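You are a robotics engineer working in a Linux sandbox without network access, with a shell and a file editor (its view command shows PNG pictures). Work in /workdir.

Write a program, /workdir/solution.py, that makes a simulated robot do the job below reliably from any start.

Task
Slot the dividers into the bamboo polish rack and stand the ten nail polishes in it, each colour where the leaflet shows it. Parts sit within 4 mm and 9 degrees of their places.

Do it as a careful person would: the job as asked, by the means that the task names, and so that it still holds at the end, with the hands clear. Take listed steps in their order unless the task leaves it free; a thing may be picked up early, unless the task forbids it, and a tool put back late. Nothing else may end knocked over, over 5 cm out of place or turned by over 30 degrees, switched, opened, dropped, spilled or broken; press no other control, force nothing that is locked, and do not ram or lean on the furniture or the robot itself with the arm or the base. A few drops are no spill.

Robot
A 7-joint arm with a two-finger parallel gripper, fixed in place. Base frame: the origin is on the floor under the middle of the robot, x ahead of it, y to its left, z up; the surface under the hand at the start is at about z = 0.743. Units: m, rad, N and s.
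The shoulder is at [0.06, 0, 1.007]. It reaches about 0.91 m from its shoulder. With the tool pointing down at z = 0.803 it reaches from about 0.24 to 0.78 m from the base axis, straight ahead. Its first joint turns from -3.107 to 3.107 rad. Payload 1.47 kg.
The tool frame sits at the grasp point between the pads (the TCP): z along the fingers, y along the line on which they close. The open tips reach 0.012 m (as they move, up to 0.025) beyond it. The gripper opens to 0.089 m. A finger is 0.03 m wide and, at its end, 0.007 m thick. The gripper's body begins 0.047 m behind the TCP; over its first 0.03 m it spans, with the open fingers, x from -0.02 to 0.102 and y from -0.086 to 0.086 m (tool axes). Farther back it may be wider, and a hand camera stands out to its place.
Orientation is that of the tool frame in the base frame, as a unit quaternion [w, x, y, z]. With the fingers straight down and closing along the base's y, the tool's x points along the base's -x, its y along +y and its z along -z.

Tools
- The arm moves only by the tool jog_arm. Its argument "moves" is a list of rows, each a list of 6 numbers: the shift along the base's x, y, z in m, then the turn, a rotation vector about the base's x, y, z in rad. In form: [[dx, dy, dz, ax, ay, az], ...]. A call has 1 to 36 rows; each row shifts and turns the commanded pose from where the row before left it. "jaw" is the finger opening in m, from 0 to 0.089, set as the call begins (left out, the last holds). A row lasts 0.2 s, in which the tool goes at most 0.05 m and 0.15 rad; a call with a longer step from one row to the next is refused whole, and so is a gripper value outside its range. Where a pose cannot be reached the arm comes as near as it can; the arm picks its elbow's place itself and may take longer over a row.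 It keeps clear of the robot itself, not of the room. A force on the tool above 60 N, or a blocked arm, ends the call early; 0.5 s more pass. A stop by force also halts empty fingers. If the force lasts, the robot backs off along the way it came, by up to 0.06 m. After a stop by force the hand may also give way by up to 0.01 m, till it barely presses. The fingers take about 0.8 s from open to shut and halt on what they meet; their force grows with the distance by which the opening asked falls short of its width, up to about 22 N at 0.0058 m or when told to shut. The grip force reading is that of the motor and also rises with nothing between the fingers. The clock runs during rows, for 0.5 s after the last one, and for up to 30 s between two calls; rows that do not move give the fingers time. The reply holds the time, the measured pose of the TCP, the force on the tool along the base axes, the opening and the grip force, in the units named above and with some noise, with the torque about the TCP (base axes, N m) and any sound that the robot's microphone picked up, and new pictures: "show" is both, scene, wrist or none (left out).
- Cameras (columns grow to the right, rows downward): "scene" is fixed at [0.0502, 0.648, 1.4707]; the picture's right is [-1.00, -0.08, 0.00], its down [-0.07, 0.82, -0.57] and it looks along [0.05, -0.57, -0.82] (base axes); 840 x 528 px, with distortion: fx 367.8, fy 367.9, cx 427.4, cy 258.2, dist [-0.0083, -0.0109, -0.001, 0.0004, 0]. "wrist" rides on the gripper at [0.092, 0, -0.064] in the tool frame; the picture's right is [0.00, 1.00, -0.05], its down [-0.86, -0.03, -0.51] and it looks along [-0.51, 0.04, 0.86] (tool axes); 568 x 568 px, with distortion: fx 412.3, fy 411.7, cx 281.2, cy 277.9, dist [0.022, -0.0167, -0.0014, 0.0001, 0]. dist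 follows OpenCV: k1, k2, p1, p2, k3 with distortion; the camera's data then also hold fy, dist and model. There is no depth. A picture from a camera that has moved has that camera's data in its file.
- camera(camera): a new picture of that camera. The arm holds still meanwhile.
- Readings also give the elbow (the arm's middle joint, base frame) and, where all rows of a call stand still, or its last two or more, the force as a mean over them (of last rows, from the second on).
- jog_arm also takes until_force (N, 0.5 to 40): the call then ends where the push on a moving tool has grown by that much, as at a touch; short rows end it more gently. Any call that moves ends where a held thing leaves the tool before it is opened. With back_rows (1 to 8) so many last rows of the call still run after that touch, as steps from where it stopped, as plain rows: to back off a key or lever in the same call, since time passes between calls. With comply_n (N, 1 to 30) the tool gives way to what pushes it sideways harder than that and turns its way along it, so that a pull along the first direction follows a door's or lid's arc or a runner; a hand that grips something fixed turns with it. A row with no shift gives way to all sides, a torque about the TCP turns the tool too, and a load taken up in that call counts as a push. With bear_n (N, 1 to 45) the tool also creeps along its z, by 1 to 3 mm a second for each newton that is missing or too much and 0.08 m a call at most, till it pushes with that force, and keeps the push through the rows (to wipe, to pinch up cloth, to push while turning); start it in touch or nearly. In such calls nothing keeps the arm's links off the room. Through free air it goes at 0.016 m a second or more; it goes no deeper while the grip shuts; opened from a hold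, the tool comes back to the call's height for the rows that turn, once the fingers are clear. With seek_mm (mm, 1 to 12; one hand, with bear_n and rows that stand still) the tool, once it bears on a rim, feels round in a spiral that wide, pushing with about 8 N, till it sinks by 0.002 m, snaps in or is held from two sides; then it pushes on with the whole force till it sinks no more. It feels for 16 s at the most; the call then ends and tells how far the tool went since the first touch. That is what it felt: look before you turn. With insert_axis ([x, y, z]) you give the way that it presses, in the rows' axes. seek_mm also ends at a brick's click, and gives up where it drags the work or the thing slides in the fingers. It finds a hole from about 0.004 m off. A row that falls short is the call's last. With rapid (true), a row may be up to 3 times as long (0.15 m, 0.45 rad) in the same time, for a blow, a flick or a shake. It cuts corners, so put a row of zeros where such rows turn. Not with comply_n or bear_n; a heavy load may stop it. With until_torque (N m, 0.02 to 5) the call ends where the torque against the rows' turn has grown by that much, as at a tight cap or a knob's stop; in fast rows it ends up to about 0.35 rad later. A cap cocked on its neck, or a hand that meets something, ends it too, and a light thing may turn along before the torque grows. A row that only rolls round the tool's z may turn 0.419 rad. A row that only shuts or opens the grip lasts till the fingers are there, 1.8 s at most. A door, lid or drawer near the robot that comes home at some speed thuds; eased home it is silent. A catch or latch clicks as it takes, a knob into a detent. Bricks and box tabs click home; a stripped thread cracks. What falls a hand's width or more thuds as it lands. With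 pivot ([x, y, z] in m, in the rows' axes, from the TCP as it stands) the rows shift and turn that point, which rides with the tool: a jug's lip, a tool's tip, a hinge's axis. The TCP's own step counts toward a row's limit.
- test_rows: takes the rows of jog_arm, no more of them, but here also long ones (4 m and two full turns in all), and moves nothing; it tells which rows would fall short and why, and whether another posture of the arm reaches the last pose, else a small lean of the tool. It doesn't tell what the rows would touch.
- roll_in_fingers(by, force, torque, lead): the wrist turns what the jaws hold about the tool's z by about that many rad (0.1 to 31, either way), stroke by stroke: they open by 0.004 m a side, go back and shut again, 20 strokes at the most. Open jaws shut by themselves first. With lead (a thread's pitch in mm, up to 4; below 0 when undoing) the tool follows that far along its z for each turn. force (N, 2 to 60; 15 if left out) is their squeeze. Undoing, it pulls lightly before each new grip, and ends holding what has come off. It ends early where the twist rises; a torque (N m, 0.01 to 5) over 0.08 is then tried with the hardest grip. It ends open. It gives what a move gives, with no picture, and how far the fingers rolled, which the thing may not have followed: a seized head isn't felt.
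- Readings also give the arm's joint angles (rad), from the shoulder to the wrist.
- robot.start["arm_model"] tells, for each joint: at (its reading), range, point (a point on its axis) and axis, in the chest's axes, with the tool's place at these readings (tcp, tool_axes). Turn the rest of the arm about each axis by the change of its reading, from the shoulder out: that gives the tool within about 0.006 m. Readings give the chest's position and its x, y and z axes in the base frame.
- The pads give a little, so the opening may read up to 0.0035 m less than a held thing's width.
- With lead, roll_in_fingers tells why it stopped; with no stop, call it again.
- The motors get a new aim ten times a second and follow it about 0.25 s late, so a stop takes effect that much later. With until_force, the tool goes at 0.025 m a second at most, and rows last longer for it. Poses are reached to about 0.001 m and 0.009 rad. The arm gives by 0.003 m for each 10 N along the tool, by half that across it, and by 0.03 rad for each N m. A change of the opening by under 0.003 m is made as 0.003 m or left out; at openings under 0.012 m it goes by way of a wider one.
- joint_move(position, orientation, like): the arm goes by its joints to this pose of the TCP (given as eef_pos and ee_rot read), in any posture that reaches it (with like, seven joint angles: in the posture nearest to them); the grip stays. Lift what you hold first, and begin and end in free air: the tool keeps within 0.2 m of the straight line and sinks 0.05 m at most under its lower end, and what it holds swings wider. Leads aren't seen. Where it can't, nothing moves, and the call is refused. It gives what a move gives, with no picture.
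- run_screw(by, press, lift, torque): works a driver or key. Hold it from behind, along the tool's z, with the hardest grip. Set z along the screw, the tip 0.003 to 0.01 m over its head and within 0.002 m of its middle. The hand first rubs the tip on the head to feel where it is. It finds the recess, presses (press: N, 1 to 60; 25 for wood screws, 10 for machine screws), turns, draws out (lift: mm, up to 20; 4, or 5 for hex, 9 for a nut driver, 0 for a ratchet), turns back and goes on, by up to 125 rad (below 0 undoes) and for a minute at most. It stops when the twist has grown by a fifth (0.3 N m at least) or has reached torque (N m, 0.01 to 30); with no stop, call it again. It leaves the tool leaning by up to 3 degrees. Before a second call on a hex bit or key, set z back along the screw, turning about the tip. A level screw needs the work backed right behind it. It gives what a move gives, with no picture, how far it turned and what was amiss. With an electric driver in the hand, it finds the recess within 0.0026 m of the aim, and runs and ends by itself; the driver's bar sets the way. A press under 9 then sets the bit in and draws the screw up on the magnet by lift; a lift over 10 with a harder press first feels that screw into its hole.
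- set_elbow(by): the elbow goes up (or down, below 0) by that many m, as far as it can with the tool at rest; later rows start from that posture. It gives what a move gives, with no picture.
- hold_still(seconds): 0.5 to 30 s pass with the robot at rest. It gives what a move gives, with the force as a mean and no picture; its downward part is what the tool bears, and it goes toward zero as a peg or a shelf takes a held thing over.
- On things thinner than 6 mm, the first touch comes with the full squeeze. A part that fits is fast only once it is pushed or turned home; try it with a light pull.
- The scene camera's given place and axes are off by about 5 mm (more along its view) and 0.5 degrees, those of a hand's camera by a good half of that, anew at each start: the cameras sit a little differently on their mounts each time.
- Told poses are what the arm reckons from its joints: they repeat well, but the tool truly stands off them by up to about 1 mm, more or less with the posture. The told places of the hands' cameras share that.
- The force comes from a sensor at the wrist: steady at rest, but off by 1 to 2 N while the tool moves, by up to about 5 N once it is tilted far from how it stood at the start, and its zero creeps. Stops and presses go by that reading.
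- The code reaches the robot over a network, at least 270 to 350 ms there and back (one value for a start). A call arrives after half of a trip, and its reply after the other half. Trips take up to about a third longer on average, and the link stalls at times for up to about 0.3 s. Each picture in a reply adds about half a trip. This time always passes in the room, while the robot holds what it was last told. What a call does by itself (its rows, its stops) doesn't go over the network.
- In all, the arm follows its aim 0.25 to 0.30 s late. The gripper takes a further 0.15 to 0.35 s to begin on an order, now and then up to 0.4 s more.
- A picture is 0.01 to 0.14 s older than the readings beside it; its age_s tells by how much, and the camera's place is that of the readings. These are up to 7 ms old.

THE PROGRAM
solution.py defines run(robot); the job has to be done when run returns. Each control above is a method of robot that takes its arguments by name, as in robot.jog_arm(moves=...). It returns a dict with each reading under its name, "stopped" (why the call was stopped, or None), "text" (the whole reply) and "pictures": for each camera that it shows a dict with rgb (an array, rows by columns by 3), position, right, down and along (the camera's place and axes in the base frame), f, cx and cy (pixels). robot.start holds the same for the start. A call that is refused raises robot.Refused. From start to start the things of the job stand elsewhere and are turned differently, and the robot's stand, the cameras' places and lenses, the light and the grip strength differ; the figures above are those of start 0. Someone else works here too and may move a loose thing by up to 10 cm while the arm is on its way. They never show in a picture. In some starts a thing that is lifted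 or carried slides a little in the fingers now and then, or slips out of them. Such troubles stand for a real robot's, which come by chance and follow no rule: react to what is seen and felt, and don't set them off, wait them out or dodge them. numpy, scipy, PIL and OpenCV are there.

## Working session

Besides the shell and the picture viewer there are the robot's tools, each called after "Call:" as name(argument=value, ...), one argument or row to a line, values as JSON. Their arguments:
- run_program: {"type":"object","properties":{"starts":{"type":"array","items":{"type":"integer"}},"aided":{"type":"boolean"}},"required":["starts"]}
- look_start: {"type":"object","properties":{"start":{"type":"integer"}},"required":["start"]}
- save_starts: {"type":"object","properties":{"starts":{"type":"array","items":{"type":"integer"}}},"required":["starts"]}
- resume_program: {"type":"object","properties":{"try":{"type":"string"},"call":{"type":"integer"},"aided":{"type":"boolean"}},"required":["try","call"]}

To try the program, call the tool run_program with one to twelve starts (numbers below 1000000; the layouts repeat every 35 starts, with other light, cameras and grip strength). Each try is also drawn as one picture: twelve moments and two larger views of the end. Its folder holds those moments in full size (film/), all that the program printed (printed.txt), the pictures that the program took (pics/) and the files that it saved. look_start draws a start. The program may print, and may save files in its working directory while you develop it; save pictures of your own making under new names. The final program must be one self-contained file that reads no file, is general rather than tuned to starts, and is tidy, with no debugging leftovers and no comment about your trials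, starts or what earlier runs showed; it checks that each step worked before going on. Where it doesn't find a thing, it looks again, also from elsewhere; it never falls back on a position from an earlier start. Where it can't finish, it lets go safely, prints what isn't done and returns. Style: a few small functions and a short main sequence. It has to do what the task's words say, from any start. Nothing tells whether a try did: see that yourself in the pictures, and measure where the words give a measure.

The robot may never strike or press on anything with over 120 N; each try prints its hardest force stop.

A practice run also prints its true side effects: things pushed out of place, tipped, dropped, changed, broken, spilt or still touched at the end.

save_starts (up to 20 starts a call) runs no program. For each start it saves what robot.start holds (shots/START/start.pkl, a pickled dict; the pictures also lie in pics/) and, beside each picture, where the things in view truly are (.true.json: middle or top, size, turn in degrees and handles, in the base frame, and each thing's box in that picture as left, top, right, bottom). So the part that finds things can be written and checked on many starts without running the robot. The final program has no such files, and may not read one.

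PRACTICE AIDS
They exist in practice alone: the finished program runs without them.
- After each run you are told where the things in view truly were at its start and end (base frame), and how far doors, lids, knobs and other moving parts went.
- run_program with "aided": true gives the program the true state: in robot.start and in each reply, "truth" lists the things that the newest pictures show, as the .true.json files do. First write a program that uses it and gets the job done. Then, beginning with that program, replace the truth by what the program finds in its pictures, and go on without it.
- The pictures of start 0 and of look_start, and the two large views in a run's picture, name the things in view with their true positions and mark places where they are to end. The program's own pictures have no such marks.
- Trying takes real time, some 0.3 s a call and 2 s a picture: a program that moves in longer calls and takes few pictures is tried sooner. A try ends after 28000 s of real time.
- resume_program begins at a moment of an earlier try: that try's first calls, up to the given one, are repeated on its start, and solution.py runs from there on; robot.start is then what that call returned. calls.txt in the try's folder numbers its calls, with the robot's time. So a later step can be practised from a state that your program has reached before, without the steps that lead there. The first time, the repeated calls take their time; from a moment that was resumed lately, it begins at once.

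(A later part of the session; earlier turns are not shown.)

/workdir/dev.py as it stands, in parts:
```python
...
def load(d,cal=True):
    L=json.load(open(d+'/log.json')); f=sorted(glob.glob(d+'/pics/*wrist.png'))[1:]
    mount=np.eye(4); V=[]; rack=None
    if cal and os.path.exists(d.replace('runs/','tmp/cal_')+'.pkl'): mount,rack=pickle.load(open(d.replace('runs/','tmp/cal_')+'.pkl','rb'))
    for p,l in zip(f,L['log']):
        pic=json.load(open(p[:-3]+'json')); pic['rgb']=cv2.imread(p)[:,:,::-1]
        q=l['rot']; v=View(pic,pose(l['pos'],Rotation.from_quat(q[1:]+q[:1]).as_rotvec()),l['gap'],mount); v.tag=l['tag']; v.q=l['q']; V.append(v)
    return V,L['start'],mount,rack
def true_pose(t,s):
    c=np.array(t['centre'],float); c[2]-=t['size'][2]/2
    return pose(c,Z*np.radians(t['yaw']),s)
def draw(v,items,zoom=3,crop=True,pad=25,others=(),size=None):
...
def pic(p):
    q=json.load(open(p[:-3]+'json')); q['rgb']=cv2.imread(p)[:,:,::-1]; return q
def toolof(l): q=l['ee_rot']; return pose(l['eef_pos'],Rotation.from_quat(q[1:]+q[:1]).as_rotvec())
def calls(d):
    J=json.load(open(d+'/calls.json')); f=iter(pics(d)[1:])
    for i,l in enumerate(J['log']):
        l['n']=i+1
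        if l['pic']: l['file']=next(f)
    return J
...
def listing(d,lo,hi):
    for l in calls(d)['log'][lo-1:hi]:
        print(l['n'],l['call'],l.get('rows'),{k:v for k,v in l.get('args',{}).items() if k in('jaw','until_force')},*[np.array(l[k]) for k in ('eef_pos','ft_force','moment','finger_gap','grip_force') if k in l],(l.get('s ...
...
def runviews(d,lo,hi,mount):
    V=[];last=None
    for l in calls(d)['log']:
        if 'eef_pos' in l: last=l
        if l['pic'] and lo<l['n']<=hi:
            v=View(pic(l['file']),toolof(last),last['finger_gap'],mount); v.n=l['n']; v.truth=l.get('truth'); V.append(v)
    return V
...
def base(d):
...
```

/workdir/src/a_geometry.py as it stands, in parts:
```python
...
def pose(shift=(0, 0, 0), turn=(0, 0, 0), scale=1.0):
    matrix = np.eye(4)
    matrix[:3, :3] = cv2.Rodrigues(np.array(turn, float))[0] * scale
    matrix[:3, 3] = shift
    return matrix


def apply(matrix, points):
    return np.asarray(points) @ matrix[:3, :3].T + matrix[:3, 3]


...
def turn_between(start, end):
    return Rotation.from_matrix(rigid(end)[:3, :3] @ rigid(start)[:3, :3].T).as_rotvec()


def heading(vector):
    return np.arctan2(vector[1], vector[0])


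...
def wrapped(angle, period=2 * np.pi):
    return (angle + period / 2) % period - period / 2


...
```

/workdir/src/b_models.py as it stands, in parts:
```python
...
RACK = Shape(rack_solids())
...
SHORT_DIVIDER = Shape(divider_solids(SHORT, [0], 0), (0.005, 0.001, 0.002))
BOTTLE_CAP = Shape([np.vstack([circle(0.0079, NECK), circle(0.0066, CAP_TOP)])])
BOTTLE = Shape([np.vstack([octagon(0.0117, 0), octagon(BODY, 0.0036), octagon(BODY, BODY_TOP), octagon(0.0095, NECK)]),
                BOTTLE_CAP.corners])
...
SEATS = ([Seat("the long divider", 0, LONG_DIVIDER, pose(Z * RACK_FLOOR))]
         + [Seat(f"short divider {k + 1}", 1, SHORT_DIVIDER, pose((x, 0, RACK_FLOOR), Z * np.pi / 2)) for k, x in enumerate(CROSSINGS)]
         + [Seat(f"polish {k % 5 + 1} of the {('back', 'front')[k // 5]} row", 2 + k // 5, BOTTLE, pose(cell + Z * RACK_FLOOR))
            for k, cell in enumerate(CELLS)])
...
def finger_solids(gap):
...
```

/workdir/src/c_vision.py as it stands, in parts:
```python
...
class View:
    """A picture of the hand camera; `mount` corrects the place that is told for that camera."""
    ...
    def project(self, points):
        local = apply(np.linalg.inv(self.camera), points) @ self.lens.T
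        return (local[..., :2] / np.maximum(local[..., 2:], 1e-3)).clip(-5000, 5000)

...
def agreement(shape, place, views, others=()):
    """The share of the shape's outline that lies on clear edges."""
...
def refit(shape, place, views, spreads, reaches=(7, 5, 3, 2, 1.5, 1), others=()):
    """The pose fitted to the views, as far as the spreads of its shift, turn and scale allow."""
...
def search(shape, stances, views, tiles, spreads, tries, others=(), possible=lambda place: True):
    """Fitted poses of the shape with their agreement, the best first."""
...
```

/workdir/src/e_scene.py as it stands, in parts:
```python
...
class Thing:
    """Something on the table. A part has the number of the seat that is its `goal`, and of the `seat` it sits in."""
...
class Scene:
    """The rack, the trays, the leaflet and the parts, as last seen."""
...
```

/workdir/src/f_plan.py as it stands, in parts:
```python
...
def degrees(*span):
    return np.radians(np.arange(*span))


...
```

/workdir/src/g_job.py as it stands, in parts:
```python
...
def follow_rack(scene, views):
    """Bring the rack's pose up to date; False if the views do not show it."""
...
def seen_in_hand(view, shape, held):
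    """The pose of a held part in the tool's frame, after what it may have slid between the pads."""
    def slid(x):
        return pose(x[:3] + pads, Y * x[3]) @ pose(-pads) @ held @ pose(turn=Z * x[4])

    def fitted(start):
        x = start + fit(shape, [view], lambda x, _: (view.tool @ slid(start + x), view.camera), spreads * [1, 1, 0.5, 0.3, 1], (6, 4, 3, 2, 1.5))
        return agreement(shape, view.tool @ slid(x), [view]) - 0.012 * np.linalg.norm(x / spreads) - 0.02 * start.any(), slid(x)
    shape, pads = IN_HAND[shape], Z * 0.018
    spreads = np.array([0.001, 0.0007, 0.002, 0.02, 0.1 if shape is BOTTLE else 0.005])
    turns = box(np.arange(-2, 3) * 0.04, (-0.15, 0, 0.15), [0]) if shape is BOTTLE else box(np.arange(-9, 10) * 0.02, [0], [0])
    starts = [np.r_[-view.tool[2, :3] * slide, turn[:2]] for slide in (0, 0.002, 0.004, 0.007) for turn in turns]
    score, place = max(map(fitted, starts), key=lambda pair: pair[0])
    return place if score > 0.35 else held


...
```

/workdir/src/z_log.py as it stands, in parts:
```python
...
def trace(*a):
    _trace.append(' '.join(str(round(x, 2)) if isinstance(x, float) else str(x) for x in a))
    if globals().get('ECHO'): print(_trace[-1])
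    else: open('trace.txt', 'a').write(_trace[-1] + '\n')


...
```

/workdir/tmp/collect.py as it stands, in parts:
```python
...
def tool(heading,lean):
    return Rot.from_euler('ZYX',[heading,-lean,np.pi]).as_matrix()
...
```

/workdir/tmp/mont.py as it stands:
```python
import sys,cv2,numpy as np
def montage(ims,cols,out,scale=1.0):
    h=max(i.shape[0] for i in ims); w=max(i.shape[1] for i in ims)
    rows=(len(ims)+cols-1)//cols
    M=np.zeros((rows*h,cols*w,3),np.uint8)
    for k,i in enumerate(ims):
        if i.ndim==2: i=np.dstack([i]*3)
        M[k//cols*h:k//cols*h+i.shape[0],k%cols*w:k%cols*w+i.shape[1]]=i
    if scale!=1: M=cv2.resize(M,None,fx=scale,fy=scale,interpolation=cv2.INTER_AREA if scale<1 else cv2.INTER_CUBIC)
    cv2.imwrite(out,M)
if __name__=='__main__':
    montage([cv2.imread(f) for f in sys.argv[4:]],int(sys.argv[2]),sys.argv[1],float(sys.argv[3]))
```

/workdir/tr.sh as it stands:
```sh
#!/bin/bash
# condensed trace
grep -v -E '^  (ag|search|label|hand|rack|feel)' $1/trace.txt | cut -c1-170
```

```bash
cd /workdir
cat > chk.py <<'E'
exec(open('/workdir/dev.py').read())
for d in sorted(glob.glob('/workdir/runs/%s_*'%sys.argv[1])):
    J=calls(d); T=[l['truth'] for l in J['log'] if l.get('truth') and sum('polish' in t['name'] and 'tray' not in t['name'] or 'divider' in t['name'] for t in l['truth'])==16]
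    out=d[-12:]
    if T:
        T=[t for t in T[-1] if 'tray' not in t['name']]; r=T[0]; s=r['size'][2]/.034
        s=float(re.search(r'scale (\S+)',open(d+'/trace.txt').read())[1]); R=true_pose(r,s); P=[apply(np.linalg.inv(R),t['centre']) for t in T[1:16]]; P[1:5]=sorted(P[1:5],key=lambda p:p[0])
        e=[np.linalg.norm(p-apply(q.pose,q.shape.middle))*1000 for p,q in zip(P,SEATS)]
        out+=' max %.1f mm %.0f deg'%(max(e),max(abs(wrapped(t['yaw']-r['yaw'],90)) for t in T[1:16]))
    tr=open(d+'/trace.txt').read().split('\n'); last=''
    print(out)
    for l in tr:
        if 'INSERT' in l or 'ASIDE' in l: last=' '.join(l.split()[:4]); nf=0
        if l.startswith('  feel'):
            nf+=1
            if nf==3: print('    retry in',last)
        if 'TROUBLE' in l or 'REFUSED' in l or l.startswith('   !'): print('   ',last,'|',l[:110])
E
python3 chk.py 013 | awk '!(/start173/){print; next} {print}' | head -60; grep -A4 'INSERT goal 4' runs/013_start173/trace.txt | head -12
```

```text
013_start144 max 1.9 mm 2 deg
    228 INSERT goal 5 | 232 TROUBLE a part is not where it was
    301 INSERT goal 5 | 305 TROUBLE a part is not where it was
013_start151 max 1.6 mm 4 deg
    165 INSERT goal 4 |    REFUSED 177 joint_move it found no way there; nothing moved [0.64 0.96 0.   0.69 0.08 1.51 1.33]
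013_start152 max 2.4 mm 1 deg
    108 INSERT goal 1 |    ! 118 jog_arm stopped in row 5: the held thing left the tool; the commanded pose is now the measured one {}
    108 INSERT goal 1 | 118 TROUBLE a part slipped out of the fingers
    188 INSERT goal 2 | 194 TROUBLE a part is not where it was
013_start156 max 1.9 mm 2 deg
    129 INSERT goal 2 |    ! 140 jog_arm stopped in row 6: the held thing left the tool; the commanded pose is now the measured one {'
    129 INSERT goal 2 | 140 TROUBLE a part slipped out of the fingers
    314 INSERT goal 9 |    REFUSED 326 joint_move it found no way there; nothing moved [ 0.21  0.25  0.    2.1   1.25  0.83 -2.08]
013_start160 max 2.1 mm 1 deg
    168 INSERT goal 4 |    REFUSED 180 joint_move it found no way there; nothing moved [-0.06  0.97  0.    0.71  0.17  1.4   1.6 ]
013_start165 max 1.5 mm 1 deg
    270 INSERT goal 6 | 274 TROUBLE a part is not where it was
013_start166 max 2.4 mm 4 deg
    150 INSERT goal 3 |    REFUSED 162 joint_move it found no way there; nothing moved [ 0.65  0.52  0.    1.46 -0.26  1.26 -1.15]
    173 INSERT goal 4 |    REFUSED 185 joint_move it found no way there; nothing moved [ 0.63  0.66  0.    1.22 -0.26  1.34 -1.2 ]
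013_start167 max 1.9 mm 1 deg
013_start172 max 1.5 mm 1 deg
    102 INSERT goal 1 |    REFUSED 114 joint_move it found no way there; nothing moved [ 0.81  0.97  0.    0.84 -0.61  1.44  1.79]
    251 INSERT goal 5 | 255 TROUBLE a part is not where it was
    retry in 345 INSERT goal 11
    retry in 370 INSERT goal 14
013_start173 max 515.1 mm 45 deg
    165 INSERT goal 4 | 173 TROUBLE the fingers met something
    222 INSERT goal 4 | 230 TROUBLE the fingers met something
    279 ASIDE goal 7 | 283 TROUBLE a part is not where it was
    331 ASIDE goal 7 | 335 TROUBLE a part is not where it was
    383 ASIDE goal 7 | 387 TROUBLE a part is not where it was
    435 ASIDE goal 7 | 439 TROUBLE a part is not where it was
    487 ASIDE goal 7 | 491 TROUBLE a part is not where it was
    539 ASIDE goal 7 | 543 TROUBLE a part is not where it was
013_start174 max 2.2 mm 2 deg
    165 INSERT goal 4 | 171 TROUBLE a part is not where it was
    323 ASIDE goal 7 | 329 TROUBLE a part is not where it was
    378 ASIDE goal 7 | 384 TROUBLE a part is not where it was
    retry in 492 INSERT goal 7
    492 INSERT goal 7 | 550 TROUBLE polish 3 of the back row does not go in
013_start183 max 1.7 mm 2 deg
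    291 INSERT goal 14 | 295 TROUBLE a part is not where it was
165 INSERT goal 4 [0.41 0.51] cost 1.54 w 3 lean 20>20 up 1 1
  ag pick SHORT 0.83
  ag pick SHORT 0.72
  feel 4.8 [0.0, -0.5, 0.7]
173 TROUBLE the fingers met something
--
222 INSERT goal 4 [0.41 0.51] cost 1.55 w 3 lean 20>20 up 1 1
  ag pick SHORT 0.83
  ag pick SHORT 0.77
  feel 4.1 [0.0, -0.8, 0.5]
230 TROUBLE the fingers met something
```

```bash
cd /workdir && for s in 144 152 165 172 173 174 183; do echo $s; grep -B3 'not where' runs/013_start$s/trace.txt | grep -E 'ag pick|INSERT|ASIDE' | cut -c1-70 | head -9 | tr '\n' ';'; echo; done; grep -A62 '492 INSERT' runs/013_start174/trace.txt | grep -E 'hand|feel' | head -12;  grep -A14 '345 INSERT' runs/013_start172/trace.txt | grep -E 'hand|feel'; grep -A14 '370 INSERT' runs/013_start172/trace.txt | grep -E 'hand|feel'; grep '! 140' runs/013_start156/trace.txt; python3 -c "
exec(open('dev.py').read())
listing('runs/013_start173',172,174)
ims=[]
for s,n in [(173,171),(173,283),(174,171),(174,329),(174,508),(144,305)]:
    l=calls('runs/013_start%d'%s)['log'][n-1]; im=cv2.imread(l['file']); cv2.putText(im,'%d %d'%(s,n),(5,25),0,.8,(0,255,255),2); ims.append(im)
montage(ims,3,'tmp/m.jpg',.75)"
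```

```text
144
228 INSERT goal 5 [0.82 0.03] cost 1.28 w 14 lean 20>20 up 1 1;  ag pick BOTTL 0.0;301 INSERT goal 5 [0.4 0.3] cost 0.37 w 14 lean 0>0 up 1 1;  ag pick BOTTL 0.0;
152
188 INSERT goal 2 [0.45 0.55] cost 0.88 w 3 lean 10>10 up 1 1;  ag pick SHORT 0.45;  ag pick SHORT 0.38;
165
270 INSERT goal 6 [0.26 0.47] cost 0.44 w 15 lean 0>0 up 1 1;  ag pick BOTTL 0.0;
172
251 INSERT goal 5 [0.29 0.49] cost 0.86 w 15 lean 10>10 up 1 1;  ag pick BOTTL 0.0;
173
279 ASIDE goal 7 [0.58 0.31] cost 0.0 w 13 lean 3>0 up 1 1;  ag pick BOTTL 0.38;331 ASIDE goal 7 [0.58 0.31] cost 0.0 w 13 lean 1>0 up 1 1;  ag pick BOTTL 0.38;383 ASIDE goal 7 [0.58 0.31] cost 0.0 w 13 lean 2>0 up 1 1;  ag pick BOTTL 0.35;435 ASIDE goal 7 [0.58 0.31] cost 0.0 w 13 lean 2>0 up 1 1;  ag pick BOTTL 0.38;487 ASIDE goal 7 [0.58 0.31] cost 0.0 w 13 lean 3>0 up 1 1;
174
165 INSERT goal 4 [0.37 0.49] cost 1.06 w 3 lean 15>15 up 1 1;  ag pick SHORT 0.47;  ag pick SHORT 0.39;323 ASIDE goal 7 [0.28 0.3 ] cost 2.2 w 13 lean 30>60 up 0 1;  ag pick BOTTL 0.84;  ag pick BOTTL 0.04;378 ASIDE goal 7 [0.42 0.26] cost 0.36 w 13 lean 1>0 up 1 1;  ag pick BOTTL 0.46;  ag pick BOTTL 0.36;
183
291 INSERT goal 14 [ 0.74 -0.46] cost 1.58 w 15 lean 30>30 up 1 1;  ag pick BOTTL 0.23;
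  feel 0.5 [-0.3, 0.0, 0.3]
  hand [-2.65  1.22  6.28] [-0.02 -2.38  0.86]
  hand [-0.75 -0.6   1.4 ] [ 0.03  2.21 -1.36]
  feel 28.1 [-0.2, 0.0, 0.7]
  hand [ 0.24  0.16 -0.12] [-0.    0.16  1.16]
  feel 28.4 [-0.5, -0.2, 0.9]
  hand [-0.51 -0.08 -0.18] [ 0.   -0.01 -0.16]
  feel 28.2 [-0.3, 0.0, 0.8]
  hand [0.46 0.62 0.24] [-0.    0.12 -1.36]
  feel 28.3 [-0.1, -0.3, 0.6]
  hand [ 0.36 -0.47  0.22] [0.   0.11 1.75]
  feel 28.2 [-0.5, -0.1, 0.5]
  feel 0.7 [0.0, 0.7, 0.1]
  hand [0. 0. 0.] [0. 0. 0.]
  hand [1.2  0.36 9.53] [-0.26  4.27 -6.96]
  feel 36.6 [1.2, -0.4, 0.1]
  hand [0.75 0.23 8.63] [ 0.17 -4.28  4.53]
  feel 4.0 [0.0, 0.7, 0.6]
  feel 0.7 [0.2, 0.7, 0.2]
  hand [0. 0. 0.] [0. 0. 0.]
  hand [ 1.96 -0.04  7.39] [-0.28  4.58 -6.89]
  feel 40.1 [0.9, 0.2, 0.5]
  hand [-0.36  0.22 11.75] [ 0.1  -5.21  2.89]
  feel 4.1 [0.8, 0.7, 0.6]
   ! 140 jog_arm stopped in row 6: the held thing left the tool; the commanded pose is now the measured one {'heard': 'thud'}
172 jog_arm 1 {} [0.402 0.525 0.821] [-0.1 -0.8 -0.2] [ 0.11  0.02 -0.06] 0.0149 0.0 
173 jog_arm 12 {'until_force': 5.0} [0.402 0.525 0.791] [ 0.  -0.5  0.7] [ 0.05  0.05 -0.04] 0.0149 0.7 stopped in row 12: the force on the tool
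174 jog_arm 6 {} [0.402 0.525 0.899] [ 0.2 -0.7 -0.2] [ 0.11  0.07 -0.05] 0.0149 0.2 
```

View /workdir/tmp/m.jpg

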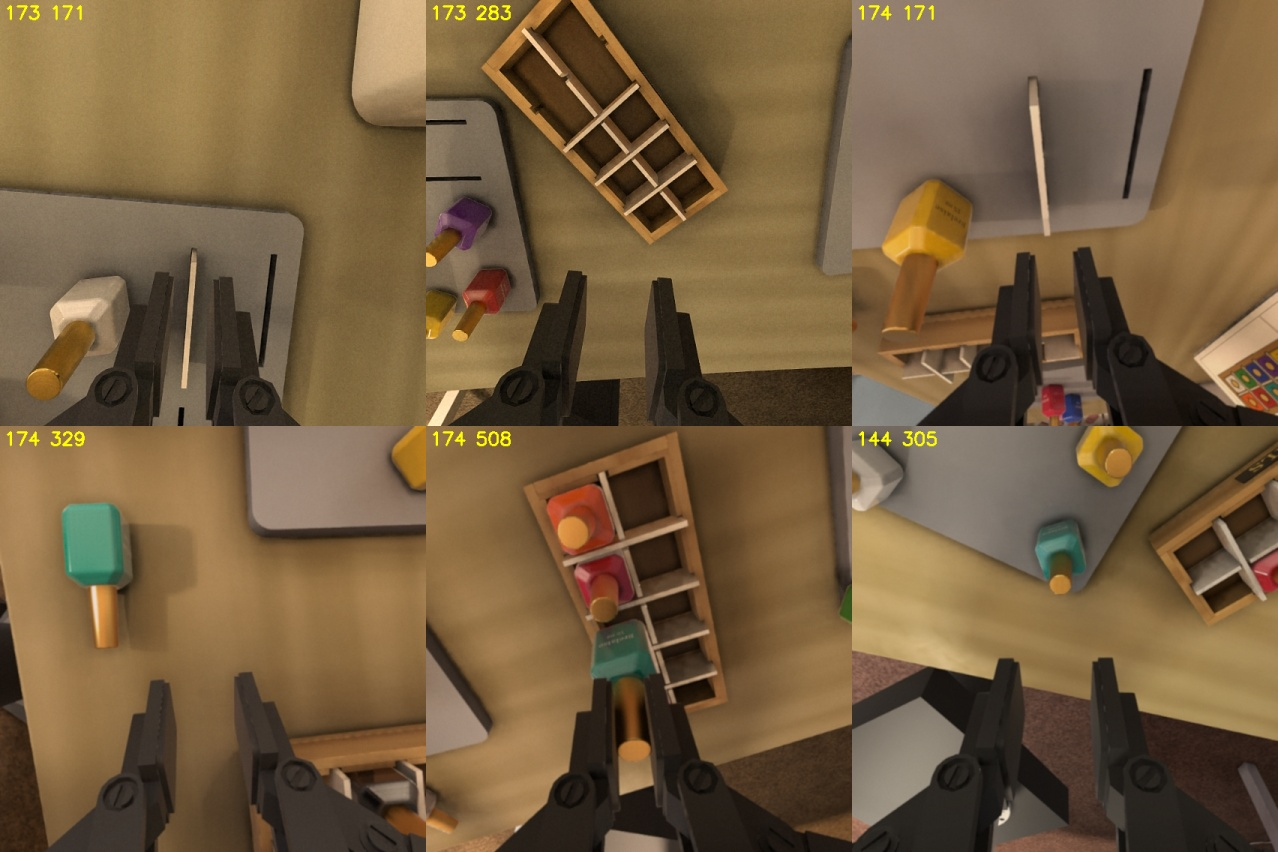

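```bash
cd /workdir && ./tr.sh runs/013_start144 | sed -n 3,22p; ./tr.sh runs/013_start174 | sed -n 14,36p; python3 -c "
exec(open('dev.py').read())
L=calls('runs/013_start174')['log']
for n in (498,506,508,512,548):
    l=L[n-1]; print(n,L[n-2]['eef_pos'],[(t['name'][:5],t['centre'],t['yaw'],t['size']) for t in l['truth'] if 'teal' in t['name']])
print([(t['name'][:5],t['centre'],t['yaw']) for t in L[507]['truth']])
listing('runs/013_start174',510,510)
"
```

```text
81  stock: LE_ TR TR SH1 LO0 SH2 SH3 SH4 BO14 BO13 BO10 BO11 BO6 BO7 BO5 BO9 BO8 BO12
81 INSERT goal 0 [0.79 0.11] cost 1.13 w 3 lean 20>20 up 1 1
102 INSERT goal 1 [0.53 0.41] cost 0.95 w 3 lean 10>10 up 1 1
123 INSERT goal 2 [0.47 0.5 ] cost 1.14 w 3 lean 10>10 up 1 1
144 INSERT goal 3 [0.48 0.39] cost 1.03 w 3 lean 10>10 up 1 1
165 INSERT goal 4 [0.43 0.48] cost 1.13 w 3 lean 10>10 up 1 1
186 INSERT goal 6 [ 0.68 -0.12] cost 0.22 w 14 lean 0>0 up 1 1
207 INSERT goal 7 [0.36 0.46] cost 0.01 w 14 lean 0>0 up 1 1
228 INSERT goal 5 [0.82 0.03] cost 1.28 w 14 lean 20>20 up 1 1
232 TROUBLE a part is not where it was
232 STOCK
280  stock: LE_ LO0@0 SH1@1 SH2@2 SH3@3 SH4@4 BO6@6 BO7@7 TR TR BO14 BO12 BO8 BO11 BO13 BO5 BO10 BO9
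280 INSERT goal 8 [0.36 0.35] cost 0.01 w 14 lean 0>0 up 1 1
301 INSERT goal 5 [0.4 0.3] cost 0.37 w 14 lean 0>0 up 1 1
305 TROUBLE a part is not where it was
305 STOCK
353  stock: LE_ LO0@0 SH1@1 SH2@2 SH3@3 SH4@4 BO6@6 BO7@7 BO8@8 TR TR BO14 BO12 BO10 BO11 BO13 BO5 BO9_
353 INSERT goal 5 [ 0.68 -0.  ] cost 0.01 w 14 lean 0>0 up 1 1
374 ASIDE goal 9 [0.87 0.13] cost 8.69 w 14 lean 46>46 up 0 0
393 ASIDE goal 9 [0.73 0.01] cost 1.78 w 30 lean 50>40 up 0 1
262 INSERT goal 9 [0.62 0.03] cost 0.0 w 13 lean 0>0 up 1 1
283 INSERT goal 6 [0.22 0.51] cost 0.03 w 13 lean 0>0 up 1 1
304 ASIDE goal 5 [ 0.73 -0.03] cost 3.06 w 28 lean 10>10 up 0 0
323 ASIDE goal 7 [0.28 0.3 ] cost 2.2 w 13 lean 30>60 up 0 1
329 TROUBLE a part is not where it was
330 STOCK
378  stock: LE_ LO0@0 SH1@1 SH2@2 SH3@3 SH4@4 BO7@6 BO8@8 BO9@9 TR TR BO10 BO13 BO12 BO11 BO6 BO14_ BO5_
378 ASIDE goal 7 [0.42 0.26] cost 0.36 w 13 lean 1>0 up 1 1
384 TROUBLE a part is not where it was
385 STOCK
433  stock: LE_ LO0@0 SH1@1 SH2@2 SH3@3 SH4@4 BO6@6 BO8@8 BO9@9 TR TR BO10 BO13 BO12 BO11 BO14_ BO5_ BO7_
433 ASIDE goal 5 [0.62 0.03] cost 1.9 w 13 lean 30>60 up 0 1
452 INSERT goal 5 [0.61 0.11] cost 0.0 w 13 lean 0>0 up 1 1
473 ASIDE goal 7 [0.22 0.3 ] cost 2.21 w 13 lean 30>60 up 0 1
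492 INSERT goal 7 [0.61 0.11] cost 0.01 w 13 lean 0>0 up 1 1
550 TROUBLE polish 3 of the back row does not go in
558 STOCK
606  stock: LE_ LO0@0 SH1@1 SH2@2 SH3@3 SH4@4 BO5@5 BO6@6 BO8@8 BO9@9 TR TR BO10 BO13 BO11 BO7 BO12 BO14_
606 INSERT goal 7 [0.61 0.11] cost 0.01 w 13 lean 0>0 up 1 1
627 INSERT goal 10 [0.34 0.43] cost 0.22 w 13 lean 0>0 up 1 1
648 INSERT goal 13 [0.52 0.13] cost 0.23 w 13 lean 0>0 up 1 1
669 INSERT goal 11 [0.25 0.57] cost 1.05 w 13 lean 0>0 up 1 1
690 INSERT goal 12 [0.7  0.09] cost 1.22 w 13 lean 0>0 up 1 1
498 [0.6078, 0.1147, 0.8661] [('teal ', [0.609, 0.114, 0.792], 112.0, [0.029, 0.029, 0.073])]
506 [0.4427, 0.2879, 0.952] [('teal ', [0.443, 0.288, 0.916], 131.0, [0.029, 0.029, 0.073])]
508 [0.4433, 0.2872, 0.8738] [('teal ', [0.445, 0.288, 0.839], 132.0, [0.029, 0.029, 0.073])]
512 [0.4459, 0.2891, 0.8751] [('teal ', [0.447, 0.289, 0.84], 130.0, [0.029, 0.029, 0.073])]
548 [0.4455, 0.2886, 0.8747] [('teal ', [0.447, 0.288, 0.84], 132.0, [0.029, 0.029, 0.073])]
[('bambo', [0.456, 0.274, 0.757], 41.0), ('long ', [0.455, 0.274, 0.768], -139.0), ('short', [0.468, 0.285, 0.768], 131.0), ('short', [0.417, 0.241, 0.768], 131.0), ('short', [0.494, 0.308, 0.768], -49.0), ('short', [0.443, 0.263, 0.768], -49.0), ('pink ', [0.392, 0.242, 0.787], -50.0), ('black', [0.419, 0.266, 0.787], 41.0), ('teal ', [0.445, 0.288, 0.839], 132.0), ('red n', [0.47, 0.309, 0.787], -50.0), ('orang', [0.496, 0.332, 0.787], 131.0), ('yello', [0.344, 0.433, 0.792], 161.0), ('purpl', [0.251, 0.565, 0.792], -133.0), ('blue ', [0.697, 0.092, 0.792], 168.0), ('green', [0.522, 0.129, 0.792], -65.0), ('white', [0.166, 0.391, 0.756], 149.0)]
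510 jog_arm 16 {'until_force': 4.0} [0.446 0.288 0.856] [-0.2  0.   0.7] [-0.03 -0.07 -0.02] 0.014 28.2 stopped in row 8: the force on the tool 
```

```bash
cd /workdir && cat > tmp/t17.py <<'E'
exec(open('/workdir/dev.py').read())
out=[]
for d in sorted(glob.glob('runs/013_*'))[int(sys.argv[1])::2]:
    m,sc0=base(d)
    for n in re.findall(r'(\d+) STOCK',open(d+'/trace.txt').read())[:5]:
        V=runviews(d,int(n),int(n)+16,m)[:4]; T={}
        T=max((v.truth for v in V),key=len); r=[t for t in T if 'rack' in t['name']][0]
        R=true_pose(r,sc0.scale); R[2,3]=sc0.table; sc=Scene(R); P=[apply(np.linalg.inv(R),t['centre']) for t in T]
        full=[min(np.linalg.norm(p-apply(q.pose,q.shape.middle)) for p in P)<.004 for q in SEATS]
        sc.things=[Thing(q.shape,R@q.pose,k) for k,q in enumerate(SEATS) if full[k]]
        follow_rack(sc,V)
        for k,q in enumerate(SEATS):
            home=sc.rack@q.pose; others=[(RACK,sc.rack)]+[(t.shape,t.pose) for t in sc.things if t.seat!=k]
            p=refit(q.shape,home,V,(0.001,0.001,0.003,0.02,0.02,0.03,0),(4,3,2,1.5,1),others)
            out.append((min(q.step,2),full[k],agreement(q.shape,p,V,others),agreement(BOTTLE_CAP,p,V,others),np.linalg.norm(apply(p-home,q.shape.middle))*1000))
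pickle.dump(out,open('tmp/s%s.pkl'%sys.argv[1],'wb'))
E
python3 tmp/t17.py 0 & python3 tmp/t17.py 1; wait; python3 - <<'E'
exec(open('/workdir/dev.py').read())
A=np.array(pickle.load(open('tmp/s0.pkl','rb'))+pickle.load(open('tmp/s1.pkl','rb')),float)
np.set_printoptions(precision=2)
for k in range(3):
    for f in (0,1):
        B=A[(A[:,0]==k)&(A[:,1]==f)]; print(k,f,len(B),*[np.percentile(B[:,c],[0,5,50,95,100]) for c in (2,3,4)])
# true slides
for d in sorted(glob.glob('runs/013_*')):
    L=calls(d)['log']; o=[]
    for i,l in enumerate(L):
        if l.get('args',{}).get('jaw')==0:
            pre=[x for x in L[:i] if x['pic']][-1]; T0=toolof(l)
            t0=min(pre['truth'],key=lambda t:np.linalg.norm(np.array(t['centre'])-apply(T0,Z*.03))+('tray' in t['name']))
            j=next(j for j in range(i,len(L)) if L[j]['pic'])
            if L[j-1]['finger_gap']<.001: o.append('OUT'); continue
            T1=toolof(L[j-1]); exp=apply(T1@np.linalg.inv(T0),t0['centre'])
            e=min((np.array(t['centre'])-exp for t in L[j]['truth'] if t['name']==t0['name']),key=np.linalg.norm,default=np.ones(3))@T1[:3,:3]*1000
            o.append('.' if np.linalg.norm(e)<2 else '%s%s'%(t0['name'][:2],np.round(e).astype(int).tolist()))
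    print(d[-3:],*o)
E
```

```text
0 0 12 [0.09 0.1  0.13 0.21 0.23] [0.05 0.06 0.1  0.16 0.16] [0.81 1.06 2.29 3.72 4.09]
0 1 26 [0.76 0.78 0.85 0.89 0.89] [0.21 0.22 0.28 0.37 0.41] [0.05 0.13 0.34 0.76 1.07]
1 0 63 [0.14 0.17 0.22 0.33 0.37] [0.08 0.09 0.17 0.29 0.34] [0.39 0.45 3.53 4.93 5.39]
1 1 89 [0.69 0.75 0.81 0.88 0.89] [0.18 0.21 0.33 0.41 0.44] [0.15 0.22 0.42 0.74 0.86]
2 0 253 [0.14 0.17 0.29 0.43 0.5 ] [0.1  0.14 0.22 0.35 0.41] [0.18 0.5  1.36 2.97 4.09]
2 1 127 [0.65 0.73 0.81 0.86 0.88] [0.63 0.7  0.79 0.84 0.88] [0.04 0.23 0.72 1.51 1.81]
144 lo[-1, -2, -1] . . . . . . . . . . . . . . . .
151 . . sh[-2, 0, 0] . . . . . . . . . . . .
152 . OUT . . . . . te[0, -1, 4] . . . . . . . .
156 lo[-3, 1, 6] . OUT . . . . . . . . . . . . .
160 . . . . . . . . . . . . . . .
165 . . . . . . . . . . . . wh[-1, -2, 0] . . . .
166 . . . . . . . . . . . . . . .
167 . . . . . . . . . . . . . . . .
172 . . sh[0, -1, 3] . . . . . . . ye[0, 0, 20] wh[2, 0, 22] . . . .
173 . . . .
174 . sh[0, 3, 0] sh[0, 0, 3] . . . . . . pi[1, -1, 2] . te[2, 0, 2] . . . gr[0, -1, 2] . . . .
183 wh[169, -57, 275] . . sh[2, -2, 0] . . pu[-1, 2, -1] . . bl[0, 1, 4] . . . . bl[0, 2, 0]
```

```bash
cd /workdir && cat > tmp/t18.py <<'E'
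exec(open('/workdir/dev.py').read())
if len(sys.argv)>2: exec(open(sys.argv[2]).read())
np.set_printoptions(precision=1)
E=[]
for d in sorted(glob.glob('runs/013_*'))[int(sys.argv[1])::2]:
    L=calls(d)['log']; m,sc=base(d)
    for i,l in enumerate(L):
        if l.get('args',{}).get('jaw')==0 and .012<l['finger_gap']<.017:
            pre=[x for x in L[:i] if x['pic']][-1]; T0=toolof(l)
            t0=min(pre['truth'],key=lambda t:np.linalg.norm(np.array(t['centre'])-apply(T0,Z*.03))+('tray' in t['name']))
            if t0['centre'][2]<sc.table+.035: continue
            held=np.linalg.inv(T0)@pose(t0['centre'],Z*np.radians(t0['yaw']),sc.scale)@pose(-BOTTLE.middle); held[1,3]=0
            for j in [j for j in range(i,len(L)) if L[j]['pic']][:2]:
                v=View(pic(L[j]['file']),toolof(L[j-1]),L[j-1]['finger_gap'],m); t=[t for t in L[j]['truth'] if t['name']==t0['name']][0]
                p=v.tool@seen_in_hand(v,BOTTLE,held)
                e=np.r_[(apply(p,BOTTLE.middle)-t['centre'])@v.tool[:3,:3]*1000,wrapped(np.degrees(heading(p[:3,0]))-t['yaw'],90),np.degrees(turn_between(v.tool@held,p))@v.tool[:3,1]]
                E.append(e)
                if np.hypot(*e[:2])>1.7 or abs(e[2])>2.5 or abs(e[3])>4: print(d[-3:],j+1,t['name'][:5],e,'%.2f'%agreement(BOTTLE,p,[v])); cv2.imwrite('tmp/ih_%s_%d.png'%(d[-3:],j+1),draw(v,[(BOTTLE,p)],size=420,pad=45))
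print(len(E),np.mean(E,0),np.std(E,0))
E
rm -f tmp/ih_*; sed -i 's/for slide in (0, 0.002, 0.004, 0.007) for turn in turns/for slide in (0, 0.002, 0.004, 0.007, 0.011, 0.015, 0.019, 0.023) for turn in turns/' src/g_job.py; time (python3 tmp/t18.py 0 > tmp/o0.txt & python3 tmp/t18.py 1 > tmp/o1.txt; wait); cat tmp/o0.txt tmp/o1.txt; python3 tmp/mont.py tmp/m.jpg 3 1 $(ls tmp/ih_* | awk 'NR%2' | head -6)
```

```text
144 369 black [-1.8 -0.4  2.2 -0.   2. ] 0.73
144 426 green [-1.5  0.9  0.9  5.   0. ] 0.58
172 359 yello [-0.9  0.2  2.8 -0.3  0.3] 0.72
172 432 teal  [-2.5  0.2  3.8  0.   1.3] 0.75
174 506 teal  [-2.5  1.3  5.4 -0.8 -2.4] 0.66
174 664 green [-2.4  0.   2.9 -1.1  2. ] 0.74
122 [-0.3  0.2  0.3  0.1  0. ] [0.6 0.4 0.9 0.8 0.4]
151 288 black [-0.3  1.7  1.  -4.5 -0.2] 0.68
183 359 white [ 0.3  1.7  0.1 -0.2 -0.2] 0.62
100 [-0.1  0.2  0.4  0.  -0. ] [0.6 0.6 0.5 0.9 0.1]
real	1m28.480s
user	2m39.361s
sys	0m0.363s
```

View /workdir/tmp/m.jpg

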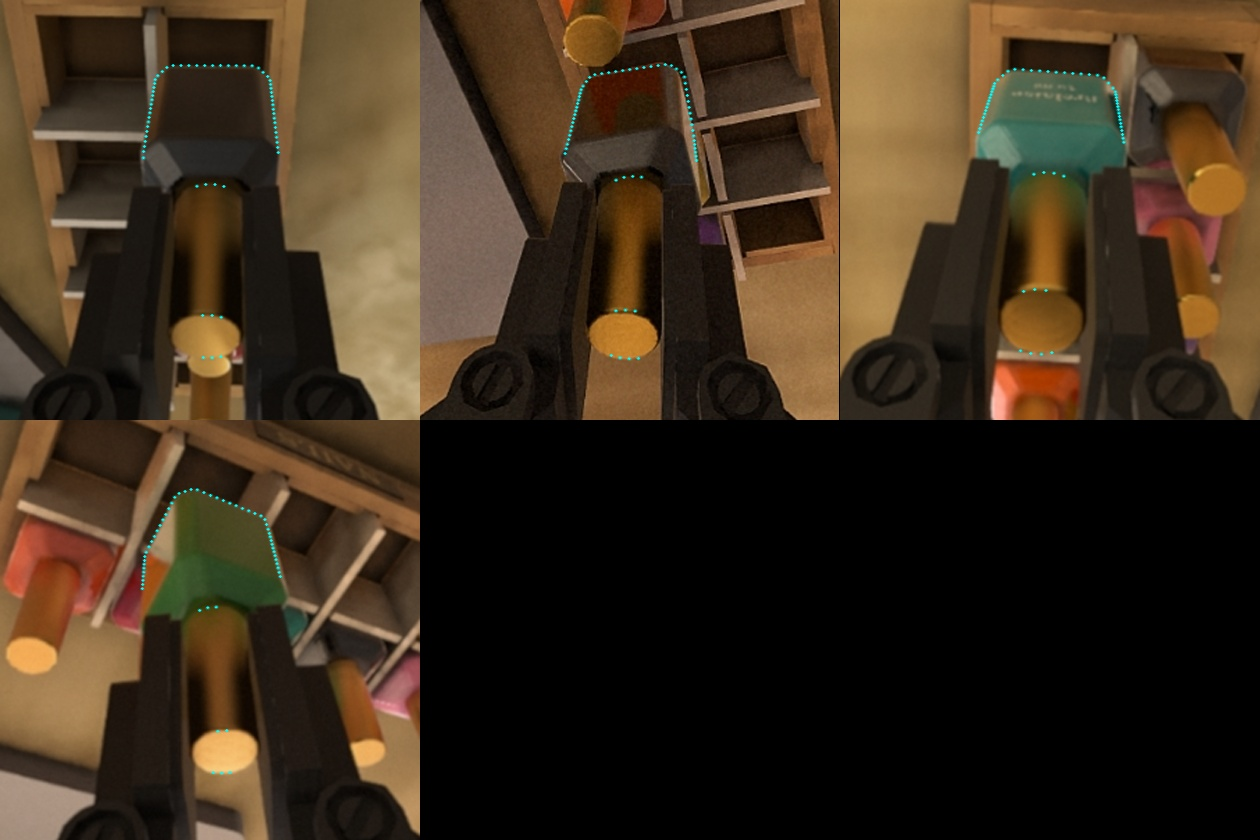

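```bash
cd /workdir && cat > tmp/t19.py <<'E'
exec(open('/workdir/dev.py').read())
ims=[]
for s,lo,hi,xy in [(174,165,171,(.375,.49)),(152,188,194,(.449,.548))]:
    d='runs/013_start%d'%s; m,sc=base(d); V=runviews(d,lo,hi,m)
    t=min([t for t in V[0].truth if 'short' in t['name']],key=lambda t:np.linalg.norm(np.subtract(t['centre'][:2],xy))); print(t['centre'],t['yaw'],t['size'])
    p=pose(t['centre'],Z*np.radians(t['yaw']),sc.scale)@pose(-SHORT_DIVIDER.middle); listing(d,hi-1,hi-1)
    print(apply(np.linalg.inv(V[0].tool),t['centre']),apply(np.linalg.inv(V[1].tool),t['centre']))
    ims+=[draw(v,[(SHORT_DIVIDER,p)],size=400) for v in V]
d='runs/013_start173'; m,sc=base(d); v=runviews(d,170,171,m)[0]; im=v.rgb[:,:,::-1].copy()
for so in finger_solids(.0149): cv2.polylines(im,[cv2.convexHull(v.project(apply(v.tool,so)).astype(np.int32))],True,(255,255,0),1)
ims.append((255*(im[168:,84:484]/255)**.6).astype(np.uint8))
f=sorted(glob.glob('runs/012_start140/film/*')); print(f[-4:]); im=cv2.imread(f[-3]); ims.append(cv2.resize(im[100:300,130:330],(400,400),interpolation=cv2.INTER_CUBIC))
montage(ims,3,'tmp/m.jpg')
E
python3 tmp/t19.py; cat runs/013_*/trace.txt | grep feel | awk '{print int($2)}' | sort -n | uniq -c | tr '\n' ' '; echo;  for k in SHORT LONG BOTTL; do cat runs/013_*/trace.txt | grep "ag pick $k" | awk '{print $4}' | sort -n | head -22 | tr '\n' ' '; echo; done; cat runs/013_*/trace.txt | grep "ag follow" | awk '{print $4}' | sort -n | head -22 | tr '\n' ' '
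```

```text
[0.373, 0.488, 0.762] 128.0 [0.07, 0.003, 0.033]
170 jog_arm 4 {} [0.387 0.474 0.832] [-0.1  0.   0.5] [ 0.02 -0.02 -0.01] 0.0147 0.0 
[ 0.056 -0.002  0.131] [ 0.037 -0.003  0.063]
[0.45, 0.548, 0.757] 127.0 [0.074, 0.003, 0.036]
193 jog_arm 4 {} [0.463 0.527 0.829] [0.4 0.  0.5] [ 0.02  0.07 -0.01] 0.0149 0.1 
[0.049 0.    0.135] [0.036 0.002 0.066]
['runs/012_start140/film/08_513s.png', 'runs/012_start140/film/09_636s.png', 'runs/012_start140/film/10_880s.png', 'runs/012_start140/film/11_946s.png']
    136 0     100 1      97 2      17 3       6 4       7 5       1 7      11 28       1 36       1 40       1 99 
0.38 0.39 0.45 0.47 0.47 0.61 0.65 0.65 0.66 0.67 0.68 0.69 0.69 0.69 0.71 0.71 0.72 0.72 0.72 0.72 0.72 0.73 
0.65 0.65 0.69 0.7 0.72 0.73 0.74 0.74 0.75 0.75 0.76 0.77 0.82 0.82 0.83 0.83 0.84 0.84 0.86 0.88 0.88 0.88 
0.0 0.0 0.0 0.0 0.04 0.23 0.35 0.36 0.37 0.38 0.38 0.38 0.4 0.46 0.58 0.6 0.61 0.63 0.63 0.63 0.65 0.66 
0.19 0.59 0.59 0.61 0.61 0.65 0.65 0.65 0.65 0.65 0.65 0.65 0.65 0.65 0.65 0.66 0.66 0.66 0.66 0.67 0.67 0.67 
```

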